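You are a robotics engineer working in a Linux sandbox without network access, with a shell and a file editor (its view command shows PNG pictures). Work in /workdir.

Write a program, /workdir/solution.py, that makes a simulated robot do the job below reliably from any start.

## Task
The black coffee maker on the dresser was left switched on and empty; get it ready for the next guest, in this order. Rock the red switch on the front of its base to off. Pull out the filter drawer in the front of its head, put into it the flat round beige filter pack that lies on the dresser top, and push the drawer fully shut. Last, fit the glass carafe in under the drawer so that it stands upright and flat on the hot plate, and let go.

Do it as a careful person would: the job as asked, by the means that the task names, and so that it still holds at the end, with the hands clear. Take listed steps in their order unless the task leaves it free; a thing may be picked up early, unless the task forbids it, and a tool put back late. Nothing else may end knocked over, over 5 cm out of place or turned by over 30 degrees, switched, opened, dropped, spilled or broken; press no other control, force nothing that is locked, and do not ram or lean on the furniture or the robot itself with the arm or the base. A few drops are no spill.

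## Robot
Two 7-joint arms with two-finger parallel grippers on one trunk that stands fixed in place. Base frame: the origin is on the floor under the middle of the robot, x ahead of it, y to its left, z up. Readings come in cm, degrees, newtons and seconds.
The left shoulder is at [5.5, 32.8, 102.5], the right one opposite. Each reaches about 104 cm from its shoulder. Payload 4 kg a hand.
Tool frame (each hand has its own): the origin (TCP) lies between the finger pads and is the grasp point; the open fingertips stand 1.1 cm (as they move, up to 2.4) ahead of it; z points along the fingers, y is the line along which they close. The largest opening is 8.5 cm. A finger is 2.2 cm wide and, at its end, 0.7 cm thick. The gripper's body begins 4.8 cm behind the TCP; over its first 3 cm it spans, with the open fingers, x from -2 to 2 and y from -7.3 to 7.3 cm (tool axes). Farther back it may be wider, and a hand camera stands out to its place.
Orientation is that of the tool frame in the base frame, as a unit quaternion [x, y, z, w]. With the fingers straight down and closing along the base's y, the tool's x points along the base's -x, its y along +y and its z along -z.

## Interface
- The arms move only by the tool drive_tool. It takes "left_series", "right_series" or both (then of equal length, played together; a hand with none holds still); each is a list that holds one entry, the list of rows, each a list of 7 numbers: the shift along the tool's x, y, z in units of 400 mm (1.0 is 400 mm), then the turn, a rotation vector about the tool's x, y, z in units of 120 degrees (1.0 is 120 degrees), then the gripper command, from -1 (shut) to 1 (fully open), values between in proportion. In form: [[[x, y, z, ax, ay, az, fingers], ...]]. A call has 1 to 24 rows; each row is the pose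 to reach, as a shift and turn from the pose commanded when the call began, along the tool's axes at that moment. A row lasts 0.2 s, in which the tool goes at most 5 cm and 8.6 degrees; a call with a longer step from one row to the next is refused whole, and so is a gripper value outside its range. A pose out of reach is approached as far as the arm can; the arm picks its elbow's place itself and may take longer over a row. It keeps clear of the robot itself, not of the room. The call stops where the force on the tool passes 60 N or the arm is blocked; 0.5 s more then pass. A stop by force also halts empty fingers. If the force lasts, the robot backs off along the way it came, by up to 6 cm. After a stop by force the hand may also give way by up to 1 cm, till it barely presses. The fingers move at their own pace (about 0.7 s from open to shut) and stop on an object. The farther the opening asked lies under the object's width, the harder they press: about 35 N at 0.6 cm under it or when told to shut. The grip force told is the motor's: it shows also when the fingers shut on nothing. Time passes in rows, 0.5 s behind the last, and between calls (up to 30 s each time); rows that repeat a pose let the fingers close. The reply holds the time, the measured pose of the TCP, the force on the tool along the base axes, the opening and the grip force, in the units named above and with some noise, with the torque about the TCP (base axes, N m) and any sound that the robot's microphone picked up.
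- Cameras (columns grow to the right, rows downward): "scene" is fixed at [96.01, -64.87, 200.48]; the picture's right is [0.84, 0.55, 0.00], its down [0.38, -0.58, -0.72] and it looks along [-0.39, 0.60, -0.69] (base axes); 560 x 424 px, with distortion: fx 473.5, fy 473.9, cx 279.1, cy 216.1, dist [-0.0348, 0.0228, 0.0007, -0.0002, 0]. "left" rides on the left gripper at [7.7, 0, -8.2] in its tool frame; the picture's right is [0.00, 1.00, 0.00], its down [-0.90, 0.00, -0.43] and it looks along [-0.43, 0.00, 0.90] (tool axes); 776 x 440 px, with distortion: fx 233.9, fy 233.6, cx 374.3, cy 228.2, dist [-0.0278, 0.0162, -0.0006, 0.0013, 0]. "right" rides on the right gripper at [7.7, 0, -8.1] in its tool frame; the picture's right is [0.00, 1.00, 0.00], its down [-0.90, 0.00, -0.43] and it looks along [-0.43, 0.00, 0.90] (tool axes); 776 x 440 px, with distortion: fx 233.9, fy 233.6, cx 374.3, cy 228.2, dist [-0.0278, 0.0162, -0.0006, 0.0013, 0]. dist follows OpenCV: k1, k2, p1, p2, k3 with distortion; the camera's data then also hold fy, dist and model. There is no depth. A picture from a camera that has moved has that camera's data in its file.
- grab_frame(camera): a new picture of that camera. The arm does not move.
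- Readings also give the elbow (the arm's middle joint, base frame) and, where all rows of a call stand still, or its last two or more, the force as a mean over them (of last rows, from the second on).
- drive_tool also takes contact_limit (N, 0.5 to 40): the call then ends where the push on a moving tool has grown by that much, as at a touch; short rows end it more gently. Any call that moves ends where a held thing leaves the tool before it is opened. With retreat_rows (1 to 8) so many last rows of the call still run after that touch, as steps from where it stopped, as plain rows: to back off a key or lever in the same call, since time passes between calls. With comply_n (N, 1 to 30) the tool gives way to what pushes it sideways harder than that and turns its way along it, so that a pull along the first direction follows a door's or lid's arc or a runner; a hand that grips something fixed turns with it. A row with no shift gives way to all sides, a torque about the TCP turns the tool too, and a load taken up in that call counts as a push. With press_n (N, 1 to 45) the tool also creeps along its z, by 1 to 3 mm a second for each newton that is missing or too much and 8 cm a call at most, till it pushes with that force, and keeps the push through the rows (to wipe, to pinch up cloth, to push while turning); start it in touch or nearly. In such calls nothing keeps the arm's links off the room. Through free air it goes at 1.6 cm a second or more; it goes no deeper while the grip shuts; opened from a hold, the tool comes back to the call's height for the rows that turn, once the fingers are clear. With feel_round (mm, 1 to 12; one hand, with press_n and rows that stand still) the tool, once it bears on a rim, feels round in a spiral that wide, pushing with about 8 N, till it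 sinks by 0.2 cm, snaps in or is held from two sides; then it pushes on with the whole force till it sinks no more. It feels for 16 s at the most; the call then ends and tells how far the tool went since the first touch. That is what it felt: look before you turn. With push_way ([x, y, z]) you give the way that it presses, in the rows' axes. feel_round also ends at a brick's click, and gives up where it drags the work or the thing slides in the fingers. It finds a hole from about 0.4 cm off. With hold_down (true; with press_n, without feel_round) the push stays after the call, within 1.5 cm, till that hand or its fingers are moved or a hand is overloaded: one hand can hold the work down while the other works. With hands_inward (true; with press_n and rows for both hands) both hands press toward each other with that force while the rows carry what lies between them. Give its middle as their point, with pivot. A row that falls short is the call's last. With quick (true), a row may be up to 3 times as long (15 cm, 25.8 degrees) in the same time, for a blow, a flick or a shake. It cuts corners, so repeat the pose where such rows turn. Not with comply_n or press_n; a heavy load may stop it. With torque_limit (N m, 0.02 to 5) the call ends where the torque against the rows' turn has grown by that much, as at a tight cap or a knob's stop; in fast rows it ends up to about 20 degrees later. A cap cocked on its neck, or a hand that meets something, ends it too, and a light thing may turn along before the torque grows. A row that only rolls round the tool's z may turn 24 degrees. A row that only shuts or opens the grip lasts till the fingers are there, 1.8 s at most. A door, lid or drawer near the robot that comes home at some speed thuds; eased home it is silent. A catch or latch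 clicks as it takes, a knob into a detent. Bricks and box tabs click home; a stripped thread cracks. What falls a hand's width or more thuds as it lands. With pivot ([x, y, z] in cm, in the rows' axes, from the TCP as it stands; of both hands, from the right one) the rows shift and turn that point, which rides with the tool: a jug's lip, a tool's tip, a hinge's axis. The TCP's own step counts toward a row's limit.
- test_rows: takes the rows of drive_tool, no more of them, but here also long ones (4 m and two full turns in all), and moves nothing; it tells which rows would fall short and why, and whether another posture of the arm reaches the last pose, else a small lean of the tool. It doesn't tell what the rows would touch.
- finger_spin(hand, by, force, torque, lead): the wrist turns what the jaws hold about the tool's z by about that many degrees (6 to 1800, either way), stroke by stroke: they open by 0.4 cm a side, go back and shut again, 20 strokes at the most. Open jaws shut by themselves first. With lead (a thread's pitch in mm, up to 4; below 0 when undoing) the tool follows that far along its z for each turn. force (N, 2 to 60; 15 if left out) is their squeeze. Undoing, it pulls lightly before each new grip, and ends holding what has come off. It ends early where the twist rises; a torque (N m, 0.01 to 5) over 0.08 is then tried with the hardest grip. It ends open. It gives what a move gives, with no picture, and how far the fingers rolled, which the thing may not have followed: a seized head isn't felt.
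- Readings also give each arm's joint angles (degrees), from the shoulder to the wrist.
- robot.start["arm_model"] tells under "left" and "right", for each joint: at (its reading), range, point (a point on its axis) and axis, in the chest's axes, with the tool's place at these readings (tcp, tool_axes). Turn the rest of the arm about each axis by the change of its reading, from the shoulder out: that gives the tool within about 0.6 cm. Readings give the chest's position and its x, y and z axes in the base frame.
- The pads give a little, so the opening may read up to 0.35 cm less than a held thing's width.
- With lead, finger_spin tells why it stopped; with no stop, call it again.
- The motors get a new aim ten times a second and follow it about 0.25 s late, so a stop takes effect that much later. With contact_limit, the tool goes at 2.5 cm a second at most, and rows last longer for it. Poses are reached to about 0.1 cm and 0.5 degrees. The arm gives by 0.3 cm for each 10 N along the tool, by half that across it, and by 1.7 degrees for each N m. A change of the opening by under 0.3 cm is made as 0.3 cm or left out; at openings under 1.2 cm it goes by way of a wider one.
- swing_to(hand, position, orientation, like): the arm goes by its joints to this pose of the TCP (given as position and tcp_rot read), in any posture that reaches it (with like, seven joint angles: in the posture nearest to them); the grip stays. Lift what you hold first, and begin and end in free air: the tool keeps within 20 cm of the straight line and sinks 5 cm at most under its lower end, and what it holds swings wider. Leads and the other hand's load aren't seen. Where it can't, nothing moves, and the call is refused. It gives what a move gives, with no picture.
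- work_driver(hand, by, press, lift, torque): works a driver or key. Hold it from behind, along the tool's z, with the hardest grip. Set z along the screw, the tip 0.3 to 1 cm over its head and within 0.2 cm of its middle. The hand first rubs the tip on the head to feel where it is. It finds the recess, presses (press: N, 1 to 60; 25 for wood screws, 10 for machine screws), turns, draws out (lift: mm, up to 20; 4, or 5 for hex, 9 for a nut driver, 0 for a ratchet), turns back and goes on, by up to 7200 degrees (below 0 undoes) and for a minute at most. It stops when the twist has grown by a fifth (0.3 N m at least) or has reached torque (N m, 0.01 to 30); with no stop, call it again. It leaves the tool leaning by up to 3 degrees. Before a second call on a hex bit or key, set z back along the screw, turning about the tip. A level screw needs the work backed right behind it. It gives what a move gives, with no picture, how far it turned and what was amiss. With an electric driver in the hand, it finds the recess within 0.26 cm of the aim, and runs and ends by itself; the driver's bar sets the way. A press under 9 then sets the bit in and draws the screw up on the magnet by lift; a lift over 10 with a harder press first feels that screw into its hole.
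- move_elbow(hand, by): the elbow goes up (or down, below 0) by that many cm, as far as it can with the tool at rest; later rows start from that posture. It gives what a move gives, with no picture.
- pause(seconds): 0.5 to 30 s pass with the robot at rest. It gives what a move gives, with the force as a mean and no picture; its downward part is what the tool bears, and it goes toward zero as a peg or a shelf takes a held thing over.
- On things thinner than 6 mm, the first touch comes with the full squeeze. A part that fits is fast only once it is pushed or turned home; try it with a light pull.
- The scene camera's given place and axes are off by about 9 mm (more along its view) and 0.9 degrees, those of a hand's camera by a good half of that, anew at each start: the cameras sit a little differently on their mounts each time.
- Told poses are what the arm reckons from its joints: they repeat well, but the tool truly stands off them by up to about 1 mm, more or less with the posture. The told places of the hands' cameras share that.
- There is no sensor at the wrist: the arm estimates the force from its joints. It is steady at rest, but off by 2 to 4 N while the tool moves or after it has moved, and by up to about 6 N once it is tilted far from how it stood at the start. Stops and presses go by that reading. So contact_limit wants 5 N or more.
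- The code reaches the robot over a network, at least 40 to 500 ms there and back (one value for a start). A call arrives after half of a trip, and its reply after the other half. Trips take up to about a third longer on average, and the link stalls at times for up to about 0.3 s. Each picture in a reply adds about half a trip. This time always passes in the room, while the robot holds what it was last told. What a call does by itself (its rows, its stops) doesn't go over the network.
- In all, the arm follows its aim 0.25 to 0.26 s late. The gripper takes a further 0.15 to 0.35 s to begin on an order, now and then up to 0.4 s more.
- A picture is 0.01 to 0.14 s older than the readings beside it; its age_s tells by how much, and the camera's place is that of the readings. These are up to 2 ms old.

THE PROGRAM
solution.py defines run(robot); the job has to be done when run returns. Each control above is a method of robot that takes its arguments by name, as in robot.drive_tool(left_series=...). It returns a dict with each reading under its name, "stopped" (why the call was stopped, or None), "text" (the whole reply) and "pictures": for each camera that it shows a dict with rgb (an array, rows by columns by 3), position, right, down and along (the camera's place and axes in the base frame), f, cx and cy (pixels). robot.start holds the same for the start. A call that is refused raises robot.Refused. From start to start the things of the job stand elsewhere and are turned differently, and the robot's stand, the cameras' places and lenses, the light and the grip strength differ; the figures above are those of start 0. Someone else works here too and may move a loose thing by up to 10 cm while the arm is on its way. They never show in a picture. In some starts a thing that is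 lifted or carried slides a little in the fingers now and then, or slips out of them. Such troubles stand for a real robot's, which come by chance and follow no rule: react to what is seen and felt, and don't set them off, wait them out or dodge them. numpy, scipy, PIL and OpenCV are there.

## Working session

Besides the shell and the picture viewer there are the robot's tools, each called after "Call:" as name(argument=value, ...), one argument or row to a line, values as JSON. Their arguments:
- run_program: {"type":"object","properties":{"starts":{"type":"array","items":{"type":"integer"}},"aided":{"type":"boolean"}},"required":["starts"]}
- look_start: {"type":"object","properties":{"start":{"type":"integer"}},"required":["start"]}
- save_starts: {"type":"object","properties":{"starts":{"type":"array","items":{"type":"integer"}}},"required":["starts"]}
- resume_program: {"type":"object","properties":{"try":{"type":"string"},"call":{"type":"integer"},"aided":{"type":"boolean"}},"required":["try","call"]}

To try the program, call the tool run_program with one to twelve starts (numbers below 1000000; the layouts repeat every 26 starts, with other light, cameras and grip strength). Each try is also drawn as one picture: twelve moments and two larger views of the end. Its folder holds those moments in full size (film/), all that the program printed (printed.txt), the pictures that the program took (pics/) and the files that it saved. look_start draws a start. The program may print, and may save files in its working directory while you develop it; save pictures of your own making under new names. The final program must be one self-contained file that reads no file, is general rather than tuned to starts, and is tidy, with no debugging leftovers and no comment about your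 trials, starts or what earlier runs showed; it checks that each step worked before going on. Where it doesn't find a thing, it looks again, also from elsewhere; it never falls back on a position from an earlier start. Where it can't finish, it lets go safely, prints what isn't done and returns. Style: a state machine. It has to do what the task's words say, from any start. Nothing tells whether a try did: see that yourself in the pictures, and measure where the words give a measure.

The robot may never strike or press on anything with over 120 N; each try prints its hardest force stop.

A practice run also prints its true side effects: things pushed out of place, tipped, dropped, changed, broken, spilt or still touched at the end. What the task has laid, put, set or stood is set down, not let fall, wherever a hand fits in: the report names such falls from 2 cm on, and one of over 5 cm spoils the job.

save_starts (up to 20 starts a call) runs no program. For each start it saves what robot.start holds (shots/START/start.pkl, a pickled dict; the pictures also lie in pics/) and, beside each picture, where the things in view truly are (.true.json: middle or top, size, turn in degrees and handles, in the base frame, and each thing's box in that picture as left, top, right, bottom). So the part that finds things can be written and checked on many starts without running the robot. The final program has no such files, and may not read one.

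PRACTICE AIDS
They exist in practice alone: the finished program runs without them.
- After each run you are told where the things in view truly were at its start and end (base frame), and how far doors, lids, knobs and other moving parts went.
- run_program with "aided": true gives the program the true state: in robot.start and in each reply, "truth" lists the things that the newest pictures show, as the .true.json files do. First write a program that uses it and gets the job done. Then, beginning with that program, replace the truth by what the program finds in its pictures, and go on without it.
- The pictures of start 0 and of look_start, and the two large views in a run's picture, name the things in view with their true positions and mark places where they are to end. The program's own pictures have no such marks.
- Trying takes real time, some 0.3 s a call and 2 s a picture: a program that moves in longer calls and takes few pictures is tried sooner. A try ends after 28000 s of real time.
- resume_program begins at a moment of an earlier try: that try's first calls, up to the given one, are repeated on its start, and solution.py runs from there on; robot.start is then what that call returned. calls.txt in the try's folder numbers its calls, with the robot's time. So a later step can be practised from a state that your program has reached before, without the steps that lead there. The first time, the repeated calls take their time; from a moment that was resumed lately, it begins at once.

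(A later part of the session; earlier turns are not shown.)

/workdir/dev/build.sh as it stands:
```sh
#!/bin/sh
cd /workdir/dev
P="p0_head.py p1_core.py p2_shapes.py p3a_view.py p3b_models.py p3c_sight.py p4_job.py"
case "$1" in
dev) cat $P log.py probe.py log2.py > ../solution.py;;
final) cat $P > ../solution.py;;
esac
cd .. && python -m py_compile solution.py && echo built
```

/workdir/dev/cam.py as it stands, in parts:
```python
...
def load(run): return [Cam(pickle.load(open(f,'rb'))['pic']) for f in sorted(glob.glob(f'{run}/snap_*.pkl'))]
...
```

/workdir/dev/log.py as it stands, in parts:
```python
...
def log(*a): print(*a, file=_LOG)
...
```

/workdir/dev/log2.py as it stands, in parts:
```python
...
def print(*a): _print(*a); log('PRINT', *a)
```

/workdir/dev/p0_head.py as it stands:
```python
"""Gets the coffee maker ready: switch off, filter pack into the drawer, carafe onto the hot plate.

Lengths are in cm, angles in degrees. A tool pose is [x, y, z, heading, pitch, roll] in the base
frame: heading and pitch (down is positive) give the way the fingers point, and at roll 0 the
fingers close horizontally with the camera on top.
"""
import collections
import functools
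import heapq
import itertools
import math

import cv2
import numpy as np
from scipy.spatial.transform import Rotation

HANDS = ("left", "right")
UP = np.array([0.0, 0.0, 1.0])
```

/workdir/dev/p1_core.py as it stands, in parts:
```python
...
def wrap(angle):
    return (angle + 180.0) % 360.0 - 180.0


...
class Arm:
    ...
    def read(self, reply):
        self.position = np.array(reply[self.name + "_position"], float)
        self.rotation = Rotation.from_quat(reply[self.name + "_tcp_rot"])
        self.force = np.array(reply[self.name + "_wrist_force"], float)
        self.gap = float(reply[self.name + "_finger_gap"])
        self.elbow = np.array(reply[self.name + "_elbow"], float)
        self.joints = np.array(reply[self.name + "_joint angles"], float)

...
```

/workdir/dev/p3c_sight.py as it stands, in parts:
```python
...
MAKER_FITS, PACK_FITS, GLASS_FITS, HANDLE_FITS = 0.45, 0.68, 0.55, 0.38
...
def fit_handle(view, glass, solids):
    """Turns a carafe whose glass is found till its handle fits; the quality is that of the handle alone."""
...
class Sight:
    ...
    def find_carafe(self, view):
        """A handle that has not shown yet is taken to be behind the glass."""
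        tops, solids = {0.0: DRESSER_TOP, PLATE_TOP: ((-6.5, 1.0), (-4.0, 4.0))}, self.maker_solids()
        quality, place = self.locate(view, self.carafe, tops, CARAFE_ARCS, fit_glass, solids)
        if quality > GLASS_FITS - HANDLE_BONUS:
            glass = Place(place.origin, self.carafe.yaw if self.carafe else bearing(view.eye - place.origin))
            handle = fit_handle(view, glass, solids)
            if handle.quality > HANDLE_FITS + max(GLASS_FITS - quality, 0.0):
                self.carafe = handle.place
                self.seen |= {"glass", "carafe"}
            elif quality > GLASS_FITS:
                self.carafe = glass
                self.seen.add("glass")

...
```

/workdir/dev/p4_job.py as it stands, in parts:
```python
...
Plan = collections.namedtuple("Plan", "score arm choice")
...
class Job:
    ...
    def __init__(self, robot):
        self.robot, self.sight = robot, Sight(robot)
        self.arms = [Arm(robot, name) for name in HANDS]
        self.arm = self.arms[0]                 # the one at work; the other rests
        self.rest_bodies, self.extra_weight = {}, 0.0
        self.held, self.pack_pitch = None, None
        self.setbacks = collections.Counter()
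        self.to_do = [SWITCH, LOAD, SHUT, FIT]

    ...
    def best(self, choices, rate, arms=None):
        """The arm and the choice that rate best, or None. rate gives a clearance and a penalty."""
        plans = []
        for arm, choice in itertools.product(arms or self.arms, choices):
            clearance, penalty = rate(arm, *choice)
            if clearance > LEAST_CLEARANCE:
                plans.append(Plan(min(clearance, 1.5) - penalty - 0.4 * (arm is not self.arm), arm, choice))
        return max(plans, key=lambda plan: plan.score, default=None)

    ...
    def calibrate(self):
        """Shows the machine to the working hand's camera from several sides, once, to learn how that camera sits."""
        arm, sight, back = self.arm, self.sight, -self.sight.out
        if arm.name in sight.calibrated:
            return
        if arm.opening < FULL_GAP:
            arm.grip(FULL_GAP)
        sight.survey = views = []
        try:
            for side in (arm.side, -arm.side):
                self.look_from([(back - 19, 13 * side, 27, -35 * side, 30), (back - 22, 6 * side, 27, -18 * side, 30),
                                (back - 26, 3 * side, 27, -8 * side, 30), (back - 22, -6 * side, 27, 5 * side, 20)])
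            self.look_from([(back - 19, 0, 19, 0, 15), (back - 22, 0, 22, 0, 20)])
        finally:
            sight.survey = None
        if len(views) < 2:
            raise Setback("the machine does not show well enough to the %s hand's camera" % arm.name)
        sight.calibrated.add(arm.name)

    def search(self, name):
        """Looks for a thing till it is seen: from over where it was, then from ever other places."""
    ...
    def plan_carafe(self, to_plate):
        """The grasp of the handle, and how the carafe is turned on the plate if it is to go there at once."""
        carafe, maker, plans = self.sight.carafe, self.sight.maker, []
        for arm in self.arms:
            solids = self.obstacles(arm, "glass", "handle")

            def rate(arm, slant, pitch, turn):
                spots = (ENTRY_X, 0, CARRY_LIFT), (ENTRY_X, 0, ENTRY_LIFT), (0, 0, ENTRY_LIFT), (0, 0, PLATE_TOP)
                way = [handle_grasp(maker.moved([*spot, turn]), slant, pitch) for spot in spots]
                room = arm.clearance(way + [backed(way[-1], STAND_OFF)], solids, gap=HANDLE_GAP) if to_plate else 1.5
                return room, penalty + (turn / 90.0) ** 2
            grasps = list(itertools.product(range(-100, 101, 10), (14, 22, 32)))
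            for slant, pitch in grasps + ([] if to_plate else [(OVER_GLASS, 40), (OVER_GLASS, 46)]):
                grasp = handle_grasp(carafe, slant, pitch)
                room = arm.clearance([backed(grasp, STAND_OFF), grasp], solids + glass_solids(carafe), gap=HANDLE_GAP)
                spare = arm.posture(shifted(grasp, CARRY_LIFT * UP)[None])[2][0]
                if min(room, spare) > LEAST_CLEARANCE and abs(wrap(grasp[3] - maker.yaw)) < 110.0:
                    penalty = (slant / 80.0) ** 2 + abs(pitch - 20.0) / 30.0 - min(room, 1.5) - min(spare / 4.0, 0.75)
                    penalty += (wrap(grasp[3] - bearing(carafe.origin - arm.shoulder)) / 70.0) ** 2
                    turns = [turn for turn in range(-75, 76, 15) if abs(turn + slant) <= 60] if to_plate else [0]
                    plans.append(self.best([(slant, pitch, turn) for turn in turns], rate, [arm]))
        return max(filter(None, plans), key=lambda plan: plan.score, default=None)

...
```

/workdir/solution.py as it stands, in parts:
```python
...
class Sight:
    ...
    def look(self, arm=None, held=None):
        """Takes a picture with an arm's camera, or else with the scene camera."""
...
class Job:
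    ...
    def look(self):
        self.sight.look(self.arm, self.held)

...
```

```bash
cd /workdir && python - <<'EOF'
def sub(f,a,b):
    s=open(f).read();assert s.count(a)==1,(f,a,s.count(a));open(f,'w').write(s.replace(a,b))
f='dev/p4_job.py'
sub(f,'''                plans.append(Plan(min(clearance, 1.5) - penalty - 0.4 * (arm is not self.arm), arm, choice))
''','''                penalty += 0.4 * (arm is not self.arm) + 5.0 * (arm in self.ill_placed)
                plans.append(Plan(min(clearance, 1.5) - penalty, arm, choice))
''')
sub(f,'''        self.rest_bodies, self.extra_weight = {}, 0.0
''','''        self.ill_placed = set()                 # arms that get few views of the machine
        self.rest_bodies, self.extra_weight = {}, 0.0
''')
sub(f,'''        if len(views) < 2:
''','''        if len(views) < 2 - (arm in self.ill_placed):
            self.ill_placed.add(arm)
''')
sub(f,'min(spare / 4.0, 0.75)','min(spare / 5.0, 0.4)')
EOF
dev/build.sh dev; OMP_NUM_THREADS=1 python dev/fake.py - 22 25 3 10
```

```text
built
22 [-14.  11.] [-15. -25.] 12 calr3 Sr-45 Dr Pr-15/30 E0/51 Dr Cr-13/32 s20 y0 | 32 looks 91s 3s 
25 [-13.  10.] [ -2. -32.] 94 call3 Sl0 Dl Pl-20/30 E-45/38 Dl calr3 Cr54/14 s-40 y15 | 36 looks 108s 3s 
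3 [-19.  10.] [  5. -18.] -83 call3 Sl0 Dl Pl-20/30 E-45/50 Dl calr3 Cr-3/22 s80 y-30 | 36 looks 105s 3s 
10 [-14.  10.] [ -4. -21.] 148 call3 Sl0 Dl Pl-20/30 E-45/50 Dl calr3 Cr68/22 s-80 y59 | 36 looks 107s 3s 
```

Call:
run_program(
  starts=[0,6,22],
  aided=true,
)

```text
start 0: the program crashed; ended at 0 s after 0 calls; force stops 0; side effects: none; picture: runs/021_start0/film.png
truly, at the start (base frame, cm): coffee maker switch middle [76.2, -2.5, 116.3], turned to 12.0 degrees (shut -12.0, open 12.0); coffee maker filter drawer middle [82.1, 1.5, 131.1], slid to 0.0 (shut 0.0, open 10.0); regular coffee filter pack middle [69.1, 7.7, 115.7], turned -153.0 degrees; coffee carafe middle [79.6, -25.9, 119.9], turned 51.0 degrees; coffee maker hot plate top [82.8, 1.5, 117.5], turned -90.0 degrees; top dresser drawer middle [72.3, 46.3, 90.7], slid to 0.0 (shut 0.0, open 35.2)
truly, at the end (base frame, cm): coffee maker switch middle [76.2, -2.5, 116.3], turned to 12.0 degrees (shut -12.0, open 12.0); coffee maker filter drawer middle [82.1, 1.5, 131.1], slid to 0.0 (shut 0.0, open 10.0); regular coffee filter pack middle [69.1, 7.7, 115.7], turned -153.0 degrees; coffee carafe middle [79.6, -25.9, 119.9], turned 51.0 degrees; coffee maker hot plate top [82.8, 1.5, 117.5], turned -90.0 degrees; top dresser drawer middle [72.3, 46.3, 90.7], slid to 0.0 (shut 0.0, open 35.2)
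truly, parts that move: coffee maker switch turns from -12 (shut) to 12 (open) degrees: 12 at the start, 12 to 12 on the way, 12 at the end; coffee maker filter drawer slides from 0 (shut) to 100 (open) mm: 0 at the start, 0 to 0 on the way, 0 at the end; top dresser drawer slides from 0 (shut) to 352 (open) mm: 0 at the start, 0 to 0 on the way, 0 at the end
Traceback (most recent call last):
  File "solution.py", line 1671, in run
    Job(robot).run()
    ~~~^^^^^^^
  File "solution.py", line 1053, in __init__
    self.arms = [Arm(robot, name) for name in HANDS]
                 ~~~^^^^^^^^^^^^^
  File "solution.py", line 170, in __init__
    self.read(robot.start)
    ~~~~~~~~~^^^^^^^^^^^^^
  File "solution.py", line 1683, in _logread
    log('%s %5.1f %-22s %s F%s g%.2f q%s %s' % (self.name[0], reply['t'], '<'.join(who), np.round(pose_of(self.position, self.rotation), 2).tolist(), self.force.tolist(), self.gap, self.joints.round().astype(int).tolist(), 'e%s %s' % (self.elbow.round().astype(int).tolist(), extra)))
    ~~~^^^^^^^^^^^^^^^^^^^^^^^^^^^^^^^^^^^^^^^^^^^^^^^^^^^^^^^^^^^^^^^^^^^^^^^^^^^^^^^^^^^^^^^^^^^^^^^^^^^^^^^^^^^^^^^^^^^^^^^^^^^^^^^^^^^^^^^^^^^^^^^^^^^^^^^^^^^^^^^^^^^^^^^^^^^^^^^^^^^^^^^^^^^^^^^^^^^^^^^^^^^^^^^^^^^^^^^^^^^^^^^^^^^^^^^^^^^^^^^^^^^^^^^^^^^^^^^^^^^^^^^^^^^^^^^^^^^^^
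  File "solution.py", line 1677, in log
    def log(*a): print(*a, file=_LOG)
                 ~~~~~^^^^^^^^^^^^^^^
TypeError: print() got an unexpected keyword argument 'file'

start 6: the program crashed; ended at 0 s after 0 calls; force stops 0; side effects: none; picture: runs/021_start6/film.png
truly, at the start (base frame, cm): coffee maker switch middle [76.2, -2.5, 116.3], turned to 12.0 degrees (shut -12.0, open 12.0); coffee maker filter drawer middle [82.1, 1.5, 131.1], slid to 0.0 (shut 0.0, open 10.0); regular coffee filter pack middle [67.1, 6.8, 115.7], turned 72.0 degrees; coffee carafe middle [63.8, -10.5, 119.9], turned 109.0 degrees; coffee maker hot plate top [82.8, 1.5, 117.5], turned -90.0 degrees; top dresser drawer middle [72.3, 46.3, 90.7], slid to 0.0 (shut 0.0, open 35.2)
truly, at the end (base frame, cm): coffee maker switch middle [76.2, -2.5, 116.3], turned to 12.0 degrees (shut -12.0, open 12.0); coffee maker filter drawer middle [82.1, 1.5, 131.1], slid to 0.0 (shut 0.0, open 10.0); regular coffee filter pack middle [67.1, 6.8, 115.7], turned 72.0 degrees; coffee carafe middle [63.8, -10.5, 119.9], turned 109.0 degrees; coffee maker hot plate top [82.8, 1.5, 117.5], turned -90.0 degrees; top dresser drawer middle [72.3, 46.3, 90.7], slid to 0.0 (shut 0.0, open 35.2)
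truly, parts that move: coffee maker switch turns from -12 (shut) to 12 (open) degrees: 12 at the start, 12 to 12 on the way, 12 at the end; coffee maker filter drawer slides from 0 (shut) to 100 (open) mm: 0 at the start, 0 to 0 on the way, 0 at the end; top dresser drawer slides from 0 (shut) to 352 (open) mm: 0 at the start, 0 to 0 on the way, 0 at the end
Traceback (most recent call last):
  File "solution.py", line 1671, in run
    Job(robot).run()
    ~~~^^^^^^^
  File "solution.py", line 1053, in __init__
    self.arms = [Arm(robot, name) for name in HANDS]
                 ~~~^^^^^^^^^^^^^
  File "solution.py", line 170, in __init__
    self.read(robot.start)
    ~~~~~~~~~^^^^^^^^^^^^^
  File "solution.py", line 1683, in _logread
    log('%s %5.1f %-22s %s F%s g%.2f q%s %s' % (self.name[0], reply['t'], '<'.join(who), np.round(pose_of(self.position, self.rotation), 2).tolist(), self.force.tolist(), self.gap, self.joints.round().astype(int).tolist(), 'e%s %s' % (self.elbow.round().astype(int).tolist(), extra)))
    ~~~^^^^^^^^^^^^^^^^^^^^^^^^^^^^^^^^^^^^^^^^^^^^^^^^^^^^^^^^^^^^^^^^^^^^^^^^^^^^^^^^^^^^^^^^^^^^^^^^^^^^^^^^^^^^^^^^^^^^^^^^^^^^^^^^^^^^^^^^^^^^^^^^^^^^^^^^^^^^^^^^^^^^^^^^^^^^^^^^^^^^^^^^^^^^^^^^^^^^^^^^^^^^^^^^^^^^^^^^^^^^^^^^^^^^^^^^^^^^^^^^^^^^^^^^^^^^^^^^^^^^^^^^^^^^^^^^^^^^^
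  File "solution.py", line 1677, in log
    def log(*a): print(*a, file=_LOG)
                 ~~~~~^^^^^^^^^^^^^^^
TypeError: print() got an unexpected keyword argument 'file'

start 22: the program crashed; ended at 0 s after 0 calls; force stops 0; side effects: none; picture: runs/021_start22/film.png
truly, at the start (base frame, cm): coffee maker switch middle [55.6, -52.1, 116.3], turned to 12.0 degrees (shut -12.0, open 12.0); coffee maker filter drawer middle [62.7, -53.5, 131.1], slid to 0.0 (shut 0.0, open 10.0); regular coffee filter pack middle [60.4, -36.2, 115.7], turned -44.0 degrees; coffee carafe middle [33.2, -60.1, 119.9], turned -33.0 degrees; coffee maker hot plate top [63.1, -54.0, 117.5], turned -135.0 degrees; boxed coffee portion middle [49.7, -86.5, 119.4], turned -135.0 degrees; coffee caddy middle [50.9, -87.7, 120.3], turned -135.0 degrees; boxed coffee portion middle [50.9, -87.7, 119.4], turned -135.0 degrees; boxed coffee portion middle [52.1, -88.9, 119.4], turned -135.0 degrees
truly, at the end (base frame, cm): coffee maker switch middle [55.6, -52.1, 116.3], turned to 12.0 degrees (shut -12.0, open 12.0); coffee maker filter drawer middle [62.7, -53.5, 131.1], slid to 0.0 (shut 0.0, open 10.0); regular coffee filter pack middle [60.4, -36.2, 115.7], turned -44.0 degrees; coffee carafe middle [33.2, -60.1, 119.9], turned -33.0 degrees; coffee maker hot plate top [63.1, -54.0, 117.5], turned -135.0 degrees; boxed coffee portion middle [49.7, -86.5, 119.4], turned -135.0 degrees; coffee caddy middle [50.9, -87.7, 120.3], turned -135.0 degrees; boxed coffee portion middle [50.9, -87.7, 119.4], turned -135.0 degrees; boxed coffee portion middle [52.1, -88.9, 119.4], turned -135.0 degrees
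truly, parts that move: coffee maker switch turns from -12 (shut) to 12 (open) degrees: 12 at the start, 12 to 12 on the way, 12 at the end; coffee maker filter drawer slides from 0 (shut) to 100 (open) mm: 0 at the start, 0 to 0 on the way, 0 at the end
Traceback (most recent call last):
  File "solution.py", line 1671, in run
    Job(robot).run()
    ~~~^^^^^^^
  File "solution.py", line 1053, in __init__
    self.arms = [Arm(robot, name) for name in HANDS]
                 ~~~^^^^^^^^^^^^^
  File "solution.py", line 170, in __init__
    self.read(robot.start)
    ~~~~~~~~~^^^^^^^^^^^^^
  File "solution.py", line 1683, in _logread
    log('%s %5.1f %-22s %s F%s g%.2f q%s %s' % (self.name[0], reply['t'], '<'.join(who), np.round(pose_of(self.position, self.rotation), 2).tolist(), self.force.tolist(), self.gap, self.joints.round().astype(int).tolist(), 'e%s %s' % (self.elbow.round().astype(int).tolist(), extra)))
    ~~~^^^^^^^^^^^^^^^^^^^^^^^^^^^^^^^^^^^^^^^^^^^^^^^^^^^^^^^^^^^^^^^^^^^^^^^^^^^^^^^^^^^^^^^^^^^^^^^^^^^^^^^^^^^^^^^^^^^^^^^^^^^^^^^^^^^^^^^^^^^^^^^^^^^^^^^^^^^^^^^^^^^^^^^^^^^^^^^^^^^^^^^^^^^^^^^^^^^^^^^^^^^^^^^^^^^^^^^^^^^^^^^^^^^^^^^^^^^^^^^^^^^^^^^^^^^^^^^^^^^^^^^^^^^^^^^^^^^^^
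  File "solution.py", line 1677, in log
    def log(*a): print(*a, file=_LOG)
                 ~~~~~^^^^^^^^^^^^^^^
TypeError: print() got an unexpected keyword argument 'file'
```

```bash
cd /workdir && sed -i "s/^def log(\*a): print(\*a, file=_LOG)/def log(*a): _LOG.write(' '.join(map(str, a)) + '\\\\n')/" dev/log.py && grep -n "def log" dev/log.py && dev/build.sh dev && mkdir -p /tmp/smoke && cd /tmp/smoke && cat > s.py <<'EOF'
import runpy,pickle,numpy as np
g=runpy.run_path('/workdir/solution.py')
d=pickle.load(open('/workdir/runs/020_start3/snap_00_find_maker.pkl','rb'))
class R:
    start=pickle.load(open('/workdir/shots/3/start.pkl','rb'))
    def grab_frame(s,camera): return {**d['rep'],'pictures':{camera:d['pic']}}
r=R();j=g['Job'](r);a=j.arms[0];a.position=d['position'];a.rotation=g['Rotation'].from_quat(d['quat']);j.look();j.look();g['print']('x')
EOF
python s.py && cat log.txt | cut -c1-250; wc -l /workdir/solution.py
```

```text
6:def log(*a): _LOG.write(' '.join(map(str, a)) + '\n')
built
x
l   0.0 __init__<__init__      [37.34, 33.52, 112.93, -0.0, 90.0, -180.0] F[0.0, 0.0, 0.0] g8.53 q[-107, -15, -83, 90, -15, 92, -157] e[8, 22, 143] 
r   0.0 __init__<__init__      [37.42, -33.52, 112.94, 0.0, 89.89, -180.0] F[0.0, 0.0, 0.0] g8.53 q[-110, -22, -76, 90, -22, 95, -148] e[11, -17, 141] 
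LOOK 00 <module>       l 2.4s q m0.72 c0.28 p0.45 g192.08 seen m lamp True out 0.00 M[73.08  1.44 115.18  0.78]
TRUTH <module> maker [ 72.8   1.5 115. ] 0.0 None sw 12.0 dr 0.0 pack [-18.6   9.8   0. ] 0 car [  4.85 -18.36   0.  ] -83.0 0
   ERR M [ 0.28 -0.06  0.18  0.78]
LOOK 01 <module>       l 0.5s q m0.73 c0.29 p0.45 g192.04 seen m lamp True out 0.00 M[73.08  1.44 115.18  0.60]
TRUTH <module> maker [ 72.8   1.5 115. ] 0.0 None sw 12.0 dr 0.0 pack [-18.6   9.8   0. ] 0 car [  4.85 -18.36   0.  ] -83.0 0
   ERR M [ 0.28 -0.06  0.18  0.60]
PRINT x
1758 /workdir/solution.py
```

Call:
run_program(
  starts=[0,6],
  aided=true,
)

```text
start 0: the program ran to its end; ended at 286 s after 187 calls; force stops 0; side effects: none; picture: runs/022_start0/film.png
truly, at the start (base frame, cm): coffee maker switch middle [76.2, -2.5, 116.3], turned to 12.0 degrees (shut -12.0, open 12.0); coffee maker filter drawer middle [82.1, 1.5, 131.1], slid to 0.0 (shut 0.0, open 10.0); regular coffee filter pack middle [69.1, 7.7, 115.7], turned -153.0 degrees; coffee carafe middle [79.6, -25.9, 119.9], turned 51.0 degrees; coffee maker hot plate top [82.8, 1.5, 117.5], turned -90.0 degrees; top dresser drawer middle [72.3, 46.3, 90.7], slid to 0.0 (shut 0.0, open 35.2)
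truly, at the end (base frame, cm): coffee maker switch middle [76.3, -2.4, 116.2], turned to -12.0 degrees (shut -12.0, open 12.0); coffee maker filter drawer middle [82.3, 1.6, 131.1], slid to 0.0 (shut 0.0, open 10.0); regular coffee filter pack middle [83.3, 0.5, 130.4], turned -172.0 degrees; coffee carafe middle [81.1, 1.6, 122.4], turned 0.0 degrees; coffee maker hot plate top [83.0, 1.6, 117.5], turned -90.0 degrees; television volume down key middle [81.4, 19.6, 138.0], slid to -0.0 (shut 0.0, open 0.2); television volume up key middle [81.4, 19.6, 135.0], slid to -0.0 (shut 0.0, open 0.2); television channel down key middle [81.4, 19.6, 132.0], slid to -0.0 (shut 0.0, open 0.2); television channel up key middle [81.4, 19.6, 129.0], slid to -0.0 (shut 0.0, open 0.2); television power key middle [81.4, 19.6, 126.0], slid to -0.0 (shut 0.0, open 0.2)
truly, parts that move: coffee maker switch turns from -12 (shut) to 12 (open) degrees: 12 at the start, -12 to 12 on the way, -12 at the end; coffee maker filter drawer slides from 0 (shut) to 100 (open) mm: 0 at the start, 0 to 100 on the way, 0 at the end; top dresser drawer slides from 0 (shut) to 352 (open) mm: 0 at the start, 0 to 0 on the way, 0 at the end; television volume down key slides from 0 (shut) to 2 (open) mm: -0 at the start, -0 to -0 on the way, -0 at the end; television volume up key slides from 0 (shut) to 2 (open) mm: -0 at the start, -0 to -0 on the way, -0 at the end; television channel down key slides from 0 (shut) to 2 (open) mm: -0 at the start, -0 to -0 on the way, -0 at the end; television channel up key slides from 0 (shut) to 2 (open) mm: -0 at the start, -0 to -0 on the way, -0 at the end; television power key slides from 0 (shut) to 2 (open) mm: -0 at the start, -0 to -0 on the way, -0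 at the end
The coffee maker is ready.

start 6: the program ran to its end; ended at 381 s after 223 calls; force stops 0; side effects: none; picture: runs/022_start6/film.png
truly, at the start (base frame, cm): coffee maker switch middle [76.2, -2.5, 116.3], turned to 12.0 degrees (shut -12.0, open 12.0); coffee maker filter drawer middle [82.1, 1.5, 131.1], slid to 0.0 (shut 0.0, open 10.0); regular coffee filter pack middle [67.1, 6.8, 115.7], turned 72.0 degrees; coffee carafe middle [63.8, -10.5, 119.9], turned 109.0 degrees; coffee maker hot plate top [82.8, 1.5, 117.5], turned -90.0 degrees; top dresser drawer middle [72.3, 46.3, 90.7], slid to 0.0 (shut 0.0, open 35.2)
truly, at the end (base frame, cm): coffee maker switch middle [76.5, -2.4, 116.2], turned to -12.0 degrees (shut -12.0, open 12.0); coffee maker filter drawer middle [82.4, 1.5, 131.1], slid to 0.0 (shut 0.0, open 10.0); brewer basket top [83.1, 1.5, 129.7], turned -90.0 degrees; coffee carafe middle [81.0, 1.5, 122.4], turned -1.0 degrees; coffee maker hot plate top [83.1, 1.5, 117.5], turned -90.0 degrees; television volume down key middle [81.4, 19.6, 138.0], slid to -0.0 (shut 0.0, open 0.2); television volume up key middle [81.4, 19.6, 135.0], slid to -0.0 (shut 0.0, open 0.2); television channel down key middle [81.4, 19.6, 132.0], slid to -0.0 (shut 0.0, open 0.2); television channel up key middle [81.4, 19.6, 129.0], slid to -0.0 (shut 0.0, open 0.2); television power key middle [81.4, 19.6, 126.0], slid to -0.0 (shut 0.0, open 0.2)
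truly, parts that move: coffee maker switch turns from -12 (shut) to 12 (open) degrees: 12 at the start, -12 to 12 on the way, -12 at the end; coffee maker filter drawer slides from 0 (shut) to 100 (open) mm: 0 at the start, 0 to 100 on the way, 0 at the end; top dresser drawer slides from 0 (shut) to 352 (open) mm: 0 at the start, 0 to 0 on the way, 0 at the end; television volume down key slides from 0 (shut) to 2 (open) mm: -0 at the start, -0 to -0 on the way, -0 at the end; television volume up key slides from 0 (shut) to 2 (open) mm: -0 at the start, -0 to -0 on the way, -0 at the end; television channel down key slides from 0 (shut) to 2 (open) mm: -0 at the start, -0 to -0 on the way, -0 at the end; television channel up key slides from 0 (shut) to 2 (open) mm: -0 at the start, -0 to -0 on the way, -0 at the end; television power key slides from 0 (shut) to 2 (open) mm: -0 at the start, -0 to -0 on the way, -0 at the end
The coffee maker is ready.
```

```bash
cd /workdir && cat > dev/brief.py <<'EOF'
import sys,re
for run in sys.argv[1:]:
    print('==',run);t=''
    for l in open(f'/workdir/runs/{run}/log.txt'):
        l=l.rstrip()
        if l[:2] in('l ','r '):
            t=l.split()[1]
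            if re.search(r'\] \S',l[l.rindex(' e['):]) and 'move_elbow' not in l and 'mind_elbow' not in l and 'bear_along' not in l: print('  *',t,l.split()[2],l[l.rindex(' e['):].split('] ',1)[1][:150])
        elif l.startswith('LOOK'): print(t,re.sub(r' M\[.*?\]','',l[5:]).replace(' lamp None','').replace('  ',' '))
        elif l.startswith('   ERR'): print('       ',l[7:])
        elif l.startswith('PRINT'): print(l)
EOF
python dev/brief.py 022_start6; grep TRUTH runs/022_start6/log.txt | tail -1
```

```text
== 022_start6
17.7 00 find_maker   l 1.7s q m0.66 c0.60 h0.13 p0.82 g207.36 seen gmp lamp True out 0.00 P[-15.87 5.26 0.00] C[-19.68 -10.32 0.00 117.12]
        M [ 0.30  0.01  0.11 -0.22] P [ 0.16  0.03  0.11] C [ 0.26 -0.20  0.11  7.90]
17.7 01 find_maker   r 1.0s q m0.56 c0.77 h0.56 p0.82 g215.09 seen cgmp lamp True out 0.00 P[-15.97 5.12 0.00] C[-19.87 -10.41 0.00 108.85]
        M [ 0.30  0.56  0.22  0.06] P [ 0.02  0.36  0.22] C [ 0.11  0.17  0.22 -0.10]
29.2 02 calibrate   l 0.6s q m0.73 c0.79 h0.27 p0.98 g211.79 seen gmp lamp True out 0.00 P[-15.78 5.44 0.00] C[-19.76 -10.07 0.00 108.85]
        M [ 0.19 -0.13 -0.08  0.05] P [ 0.10 -0.01 -0.08] C [ 0.11 -0.19 -0.08 -0.10]
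40.5 03 calibrate   l 0.6s q m0.72 c0.72 h0.02 p1.00 g233.34 seen gmp lamp True out 0.00 P[-15.77 5.38 0.00] C[-19.69 -10.04 -0.00 108.91]
        M [ 0.07 -0.03 -0.01 -0.01] P [ 0.00  0.06 -0.01] C [ 0.06 -0.03 -0.01 -0.10]
46.0 04 calibrate   l 0.5s q m0.80 c0.27 p0.95 g251.70 seen mp lamp True out 0.00 P[-15.79 5.37 0.00]
        M [ 0.06  0.01 -0.03  0.08] P [-0.04  0.05 -0.03]
57.7 05 switch_off   l 0.7s q m0.79 c0.72 h0.52 p0.29 seen cgm out 0.00 C[-19.72 -10.14 -0.01 109.17]
        M [ 0.14  0.05 -0.03 -0.05] C [ 0.08 -0.04 -0.04  0.12]
64.6 06 switch_off   l 0.7s q m0.68 c0.84 h0.56 p0.34 g254.65 seen cgm lamp True out 0.00 C[-19.67 -10.12 0.01 108.82]
        M [-0.03  0.02 -0.03  0.18] C [ 0.02 -0.14 -0.02  0.00]
  * 70.9 switch_off<run heard: click
73.2 07 switch_off   l 0.8s q m0.66 c0.82 h0.56 p0.34 g35.80 seen cgm lamp False out 0.00 C[-19.67 -10.14 0.01 108.78]
        M [-0.02  0.02 -0.03  0.14] C [ 0.02 -0.14 -0.02 -0.08]
87.5 08 slide_drawer  l 0.6s q m0.80 c0.10 p0.35 g31.21 seen m lamp False out 0.00
        M [ 0.10  0.03 -0.03 -0.16]
95.4 09 slide_drawer  l 0.6s q m0.81 c0.29 p0.32 seen m out 3.00
        M [ 0.15 -0.07 -0.03 -0.26]
99.0 10 slide_drawer  l 0.5s q m0.70 c0.33 p0.26 g40.14 seen m lamp False out 6.90
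        M [ 0.05  0.04 -0.03 -0.42]
102.5 11 slide_drawer  l 0.7s q m0.68 c0.30 p0.27 seen m out 10.00
        M [ 0.27 -0.06 -0.03  0.02]
107.3 12 open_drawer  l 0.5s q m0.71 c0.31 p1.00 g43.93 seen mp lamp False out 10.00 P[-15.60 5.20 0.00]
        M [ 0.08  0.02 -0.03 -0.02] P [-0.01  0.03 -0.03]
120.0 13 close_in    l 0.6s q m0.69 c0.82 h0.05 p1.01 g34.64 seen gmp lamp False out 10.00 P[-15.54 5.33 0.00] C[-19.56 -10.17 0.00 108.54]
        M [ 0.08  0.02 -0.03  0.38] P [ 0.00  0.05 -0.03] C [ 0.07 -0.15 -0.03 -0.08]
124.4 14 close_in    l 0.5s q m0.64 c0.75 h0.28 p1.00 g51.43 seen gmp lamp False out 10.00 P[-15.52 5.12 0.01] C[-19.37 -10.40 0.06 109.08]
        M [ 0.01  0.05 -0.03 -0.16] P [ 0.00  0.01 -0.03] C [ 0.09 -0.17  0.03 -0.08]
127.0 15 close_in    l 0.6s q m0.65 c0.73 h0.46 p1.02 g38.26 seen cgmp lamp False out 10.00 P[-15.64 4.93 0.01] C[-19.30 -10.63 0.05 -14.59]
        M [ 0.08  0.06 -0.03 -0.73] P [ 0.01 -0.00 -0.02] C [ 0.12 -0.18  0.02 -124.32]
154.4 16 lower_pack   l 0.0s q m0.48 seen out 10.00
        M [ 0.08  0.06 -0.03 -0.73]
164.9 17 lower_pack   l 0.7s q m0.50 c0.36 p1.04 seen mp out 10.00 P[-9.53 -0.46 14.74]
        M [ 0.08  0.06 -0.03 -0.73] P [-0.05  0.02  0.01]
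183.2 18 slide_drawer  l 0.7s q m0.71 c0.31 p0.30 g34.85 seen m lamp False out 10.00
        M [ 0.07 -0.04 -0.03 -0.28]
191.0 19 slide_drawer  l 0.6s q m0.68 c0.27 p0.44 g36.46 seen m lamp False out 6.42
        M [ 0.06  0.04 -0.03 -0.55]
194.9 20 slide_drawer  l 0.6s q m0.79 c0.32 p0.31 seen m out 2.83
        M [ 0.06 -0.02 -0.03 -0.21]
198.6 21 slide_drawer  l 0.5s q m0.77 c0.31 p0.48 seen m out 0.00
        M [ 0.05  0.01 -0.03 -0.25]
217.5 22 shut_drawer  l 0.8s q m0.76 c0.79 h0.37 p0.28 g53.03 seen gm lamp False out 0.00 C[-19.91 -10.32 0.00 -14.99]
        M [ 0.07  0.09 -0.03 -0.33] C [ 0.07 -0.07 -0.03 -124.32]
232.8 23 close_in    l 0.8s q m0.71 c0.68 h0.64 p0.47 g56.28 seen cgm lamp False out 0.00 C[-20.08 -10.29 0.00 109.74]
        M [ 0.30  0.06 -0.03 -0.26] C [ 0.16 -0.10 -0.03  0.48]
255.3 24 calibrate   r 0.6s q m0.72 c0.37 p0.31 g55.17 seen m lamp False out 0.00
        M [ 0.30  0.30 -0.19 -0.11]
262.4 25 calibrate   r 0.7s q m0.65 c0.36 p0.41 g64.35 seen m lamp False out 0.00
        M [ 0.24  0.15 -0.19 -0.03]
266.7 26 calibrate   r 0.7s q m0.79 c0.25 p0.30 g65.44 seen m lamp False out 0.00
        M [ 0.14  0.13 -0.19 -0.13]
298.1 27 close_in    r 0.5s q m0.55 c0.72 h0.72 p0.24 seen cg out 0.00 C[-20.12 -10.02 0.01 109.25]
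        M [ 0.14  0.13 -0.19 -0.13] C [-0.02  0.18 -0.17  0.12]
300.7 28 close_in    r 0.5s q m0.55 c0.69 h0.73 p0.22 seen cg out 0.00 C[-20.12 -10.05 0.01 109.36]
        M [ 0.14  0.13 -0.19 -0.13] C [-0.02  0.16 -0.17  0.23]
308.1 29 draw_carafe_out r 0.1s q c0.74 m0.54 seen c out 0.00 C[-20.02 -10.21 1.85 109.38] lean 1.0 hang [-2.31 -2.83 10.50]
        M [ 0.14  0.13 -0.19 -0.13] C [ 0.07 -0.01 -0.03  0.25]
339.5 30 fit_carafe   r 0.1s q c0.68 m0.76 seen c out 0.00 C[-14.59 0.15 1.74 0.08] lean 0.4 hang [-2.26 -2.83 10.35]
        M [ 0.14  0.13 -0.19 -0.13] C [-0.02  0.11 -0.15 -0.05]
343.7 31 fit_carafe   r 0.1s q c0.68 m0.69 seen c out 0.00 C[-11.00 0.09 3.55 -0.05] lean 0.0 hang [-2.28 -2.88 10.34]
        M [ 0.14  0.13 -0.19 -0.13] C [-0.03  0.04 -0.13 -0.18]
347.4 32 fit_carafe   r 0.1s q c0.64 m0.71 seen c out 0.00 C[-7.63 0.05 3.53 0.09] lean 0.2 hang [-2.30 -2.95 10.38]
        M [ 0.14  0.13 -0.19 -0.13] C [-0.06  0.09 -0.15 -0.03]
351.1 33 fit_carafe   r 0.2s q c0.67 m0.72 seen c out 0.00 C[-4.05 0.03 3.55 0.02] lean 0.6 hang [-2.34 -2.92 10.33]
        M [ 0.14  0.13 -0.19 -0.13] C [-0.09  0.16 -0.13 -0.11]
354.9 34 set_carafe_down r 0.1s q c0.64 m0.69 seen c out 0.00 C[ 0.18 0.05 3.47 0.41] lean 0.8 hang [-2.36 -3.02 10.51]
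        M [ 0.14  0.13 -0.19 -0.13] C [ 0.14  0.18 -0.21  0.29]
361.5 35 set_carafe_down r 0.8s q m0.79 c0.67 h0.43 p0.39 g43.63 seen cgm lamp False out 0.00 C[-0.04 -0.05 2.50 -0.53]
        M [ 0.14  0.11 -0.19 -0.28] C [ 0.12  0.09 -0.19  0.20]
366.8 36 review     r 0.8s q m0.78 c0.69 h0.44 p0.37 seen cgm out 0.00 C[-0.05 -0.11 2.50 -1.56]
        M [ 0.16  0.14 -0.19  0.02] C [ 0.12  0.07 -0.18 -0.54]
PRINT The coffee maker is ready.
TRUTH review maker [ 83.1   1.5 115. ] 0.0 0 sw -12.0 dr 0.0 pack [ 0.6 -0.3 14.7] 0 car [-0.02 -0.04  2.5 ] -1.0 0
```

View /workdir/runs/022_start6/film.png

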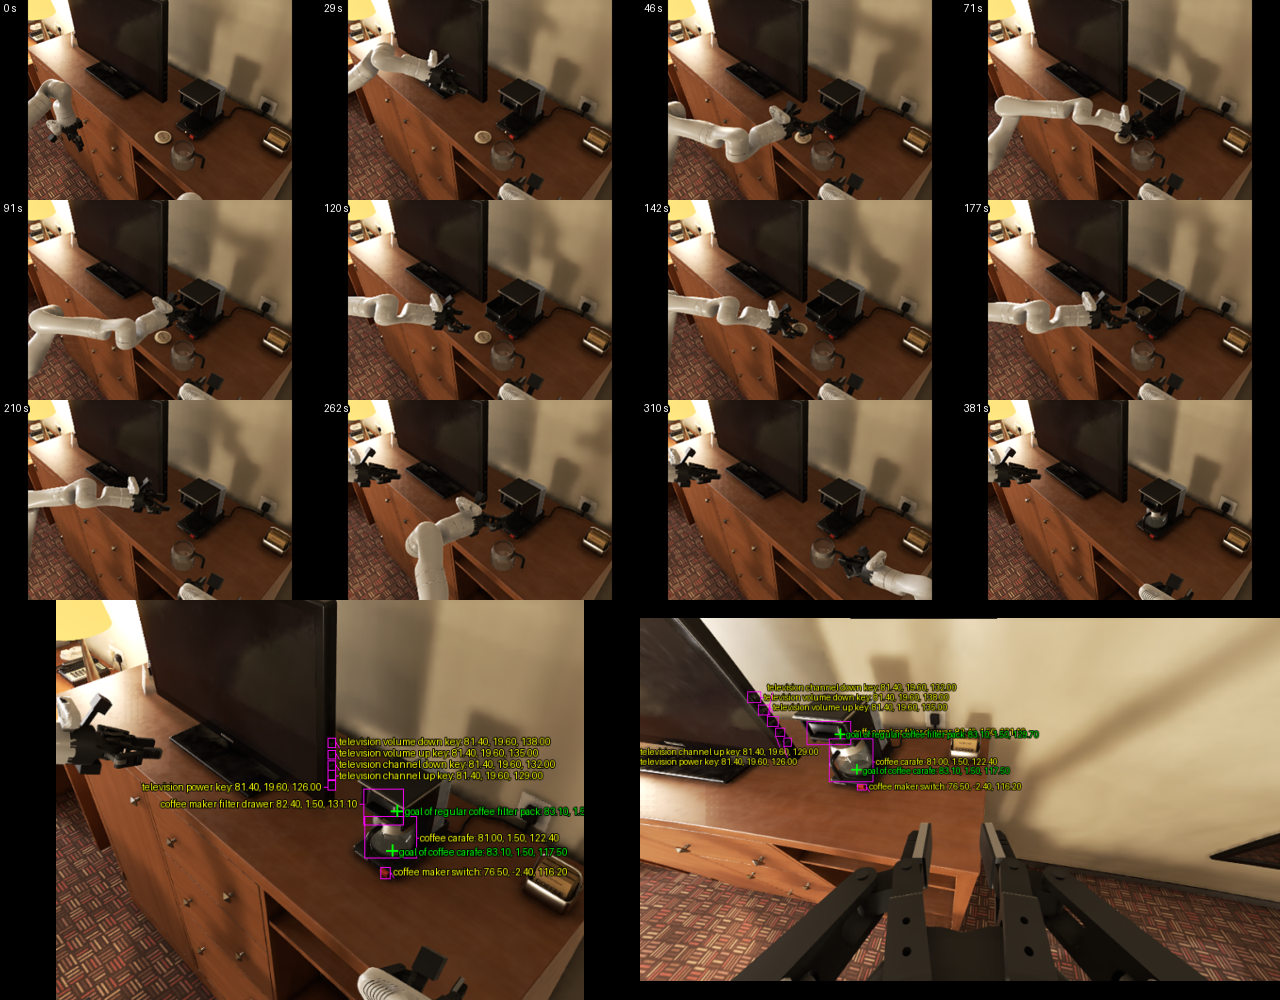

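```bash
cd /workdir && python - <<'EOF'
def sub(f,a,b):
    s=open(f).read();assert s.count(a)==1,(f,a,s.count(a));open(f,'w').write(s.replace(a,b))
f='dev/p3c_sight.py'
sub(f,'''        """A handle that has not shown yet is taken to be behind the glass."""''','''        """A handle that has not shown yet is taken to be behind the glass. One that has must show well to turn."""''')
sub(f,'''            handle = fit_handle(view, glass, solids)
            if handle.quality > HANDLE_FITS + max(GLASS_FITS - quality, 0.0):
''','''            handle = fit_handle(view, glass, solids)
            turned = "carafe" in self.found and abs(wrap(handle.place.yaw - glass.yaw)) > 20.0
            if handle.quality > HANDLE_FITS + max(GLASS_FITS - quality, 0.15 * turned):
''')
EOF
dev/build.sh dev; sed -n '/^r 30[3-9]/,/^r 34/p' runs/022_start6/log.txt | cut -c1-175 | grep -v '^TRUTH\|ERR' | head -50
```

```text
built
r 303.8 take_carafe<fit_carafe [65.87, -17.45, 121.01, 88.98, 21.85, -0.14] F[-1.1, -1.6, 3.6] g3.44 q[-30, 54, -61, 45, -21, 85, 79] e[35, -51, 128] 
r 306.0 grip<take_carafe       [65.88, -17.46, 121.04, 89.03, 21.86, 0.1] F[-0.7, -1.4, 4.5] g1.16 q[-30, 54, -61, 44, -21, 85, 79] e[35, -51, 128] 
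r 308.1 take_carafe<fit_carafe [65.86, -17.45, 122.76, 88.98, 22.08, -0.14] F[-1.2, -1.9, 1.0] g1.16 q[-29, 54, -61, 41, -21, 87, 77] e[35, -50, 128] 
LOOK 29 draw_carafe_out r 0.1s q c0.74 m0.54 seen c lamp None out 0.00 M[83.24  1.63 114.81 -0.13] C[-20.02 -10.21  1.85 109.38] lean 1.0 hang [-2.31 -2.83 10.50]
r 310.0 feel<bring_carafe      [65.98, -17.38, 122.53, 89.2, 22.38, 0.66] F[-1.1, -1.5, 0.2] g1.16 q[-29, 54, -61, 40, -21, 88, 76] e[35, -50, 128] 
r 311.5 carry<fit_carafe       [65.28, -15.66, 122.54, 80.01, 22.43, 0.95] F[-1.0, -0.4, 0.8] g1.16 q[-36, 47, -62, 59, -25, 70, 76] e[30, -51, 132] 
r 313.1 carry<fit_carafe       [64.63, -14.01, 122.55, 70.39, 22.44, 1.17] F[0.5, -1.6, -0.6] g1.16 q[-41, 40, -64, 73, -29, 55, 75] e[25, -51, 135] 
r 314.7 carry<fit_carafe       [63.91, -12.28, 122.57, 60.99, 22.37, 1.08] F[2.3, -0.2, 2.0] g1.16 q[-45, 33, -66, 84, -35, 41, 74] e[21, -49, 138] 
r 316.6 mind_elbow<carry       [63.94, -12.3, 122.6, 60.99, 22.37, 1.08] F[2.6, -1.0, 1.0] g1.16 q[-48, 39, -77, 84, -18, 37, 62] e[23, -53, 136] 
r 318.1 carry<fit_carafe       [63.26, -10.55, 122.61, 51.62, 22.55, 0.96] F[0.2, -0.6, 0.2] g1.16 q[-49, 31, -77, 92, -22, 24, 57] e[19, -50, 139] 
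r 320.2 mind_elbow<carry       [63.27, -10.58, 122.58, 51.65, 22.49, 0.93] F[1.3, -2.1, 0.5] g1.16 q[-50, 37, -86, 92, 4, 22, 36] e[21, -53, 136] 
r 321.8 carry<fit_carafe       [62.62, -8.92, 122.57, 41.9, 22.23, 1.02] F[0.1, -1.0, 1.1] g1.16 q[-48, 26, -80, 99, 0, 11, 27] e[17, -47, 141] 
r 325.0 mind_elbow<carry       [62.65, -8.87, 122.54, 41.91, 22.37, 0.89] F[0.8, -1.9, -0.1] g1.16 q[-48, 36, -93, 99, 56, 18, -23] e[21, -52, 137] 
r 326.4 carry<fit_carafe       [61.98, -7.16, 122.55, 32.53, 22.3, 1.08] F[2.2, -1.2, 0.1] g1.16 q[-41, 17, -74, 102, 54, 8, -40] e[14, -42, 143] 
r 328.9 mind_elbow<carry       [61.96, -7.12, 122.54, 32.51, 22.2, 1.05] F[0.5, -2.0, -0.2] g1.16 q[-42, 35, -97, 102, 91, 31, -64] e[23, -50, 137] 
r 330.5 carry<fit_carafe       [61.28, -5.5, 122.56, 22.83, 22.42, 1.05] F[1.8, -1.3, 0.4] g1.16 q[-33, 27, -90, 102, 96, 39, -81] e[21, -44, 140] 
r 331.9 carry<fit_carafe       [60.89, -3.93, 122.58, 14.63, 22.4, 1.08] F[1.9, -0.2, 1.3] g1.16 q[-19, 24, -81, 100, 96, 50, -89] e[22, -39, 141] 
r 333.5 mind_elbow<carry       [60.92, -3.94, 122.56, 14.63, 22.4, 1.08] F[3.0, -0.8, 1.6] g1.16 q[-20, 31, -90, 100, 101, 60, -88] e[26, -41, 139] 
r 335.0 carry<fit_carafe       [60.57, -2.41, 122.6, 6.02, 22.31, 1.19] F[2.0, -2.3, 1.7] g1.16 q[-5, 30, -80, 95, 100, 71, -93] e[27, -36, 139] 
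r 336.4 carry<fit_carafe       [60.17, -1.02, 122.6, -2.44, 22.45, 1.0] F[2.6, -1.3, 1.4] g1.16 q[8, 32, -72, 88, 99, 82, -96] e[28, -31, 138] 
r 337.9 carry<fit_carafe       [59.83, 0.61, 122.61, -11.34, 22.38, 0.82] F[3.2, -2.0, 0.3] g1.16 q[21, 36, -65, 78, 100, 93, -97] e[29, -25, 137] 
r 339.5 carry<fit_carafe       [59.47, 2.08, 122.53, -19.88, 22.37, 1.06] F[2.5, -0.2, -0.5] g1.16 q[31, 42, -60, 67, 102, 103, -97] e[30, -20, 134] 
LOOK 30 fit_carafe     r 0.1s q c0.68 m0.76 seen c lamp None out 0.00 M[83.24  1.63 114.81 -0.13] C[-14.59  0.15  1.74  0.08] lean 0.4 hang [-2.26 -2.83 10.35]
r 343.7 feel<bring_carafe      [63.05, 2.0, 124.34, -20.01, 22.17, 0.82] F[3.2, -1.6, -0.8] g1.16 q[32, 43, -58, 60, 103, 99, -91] e[30, -19, 134] 
```

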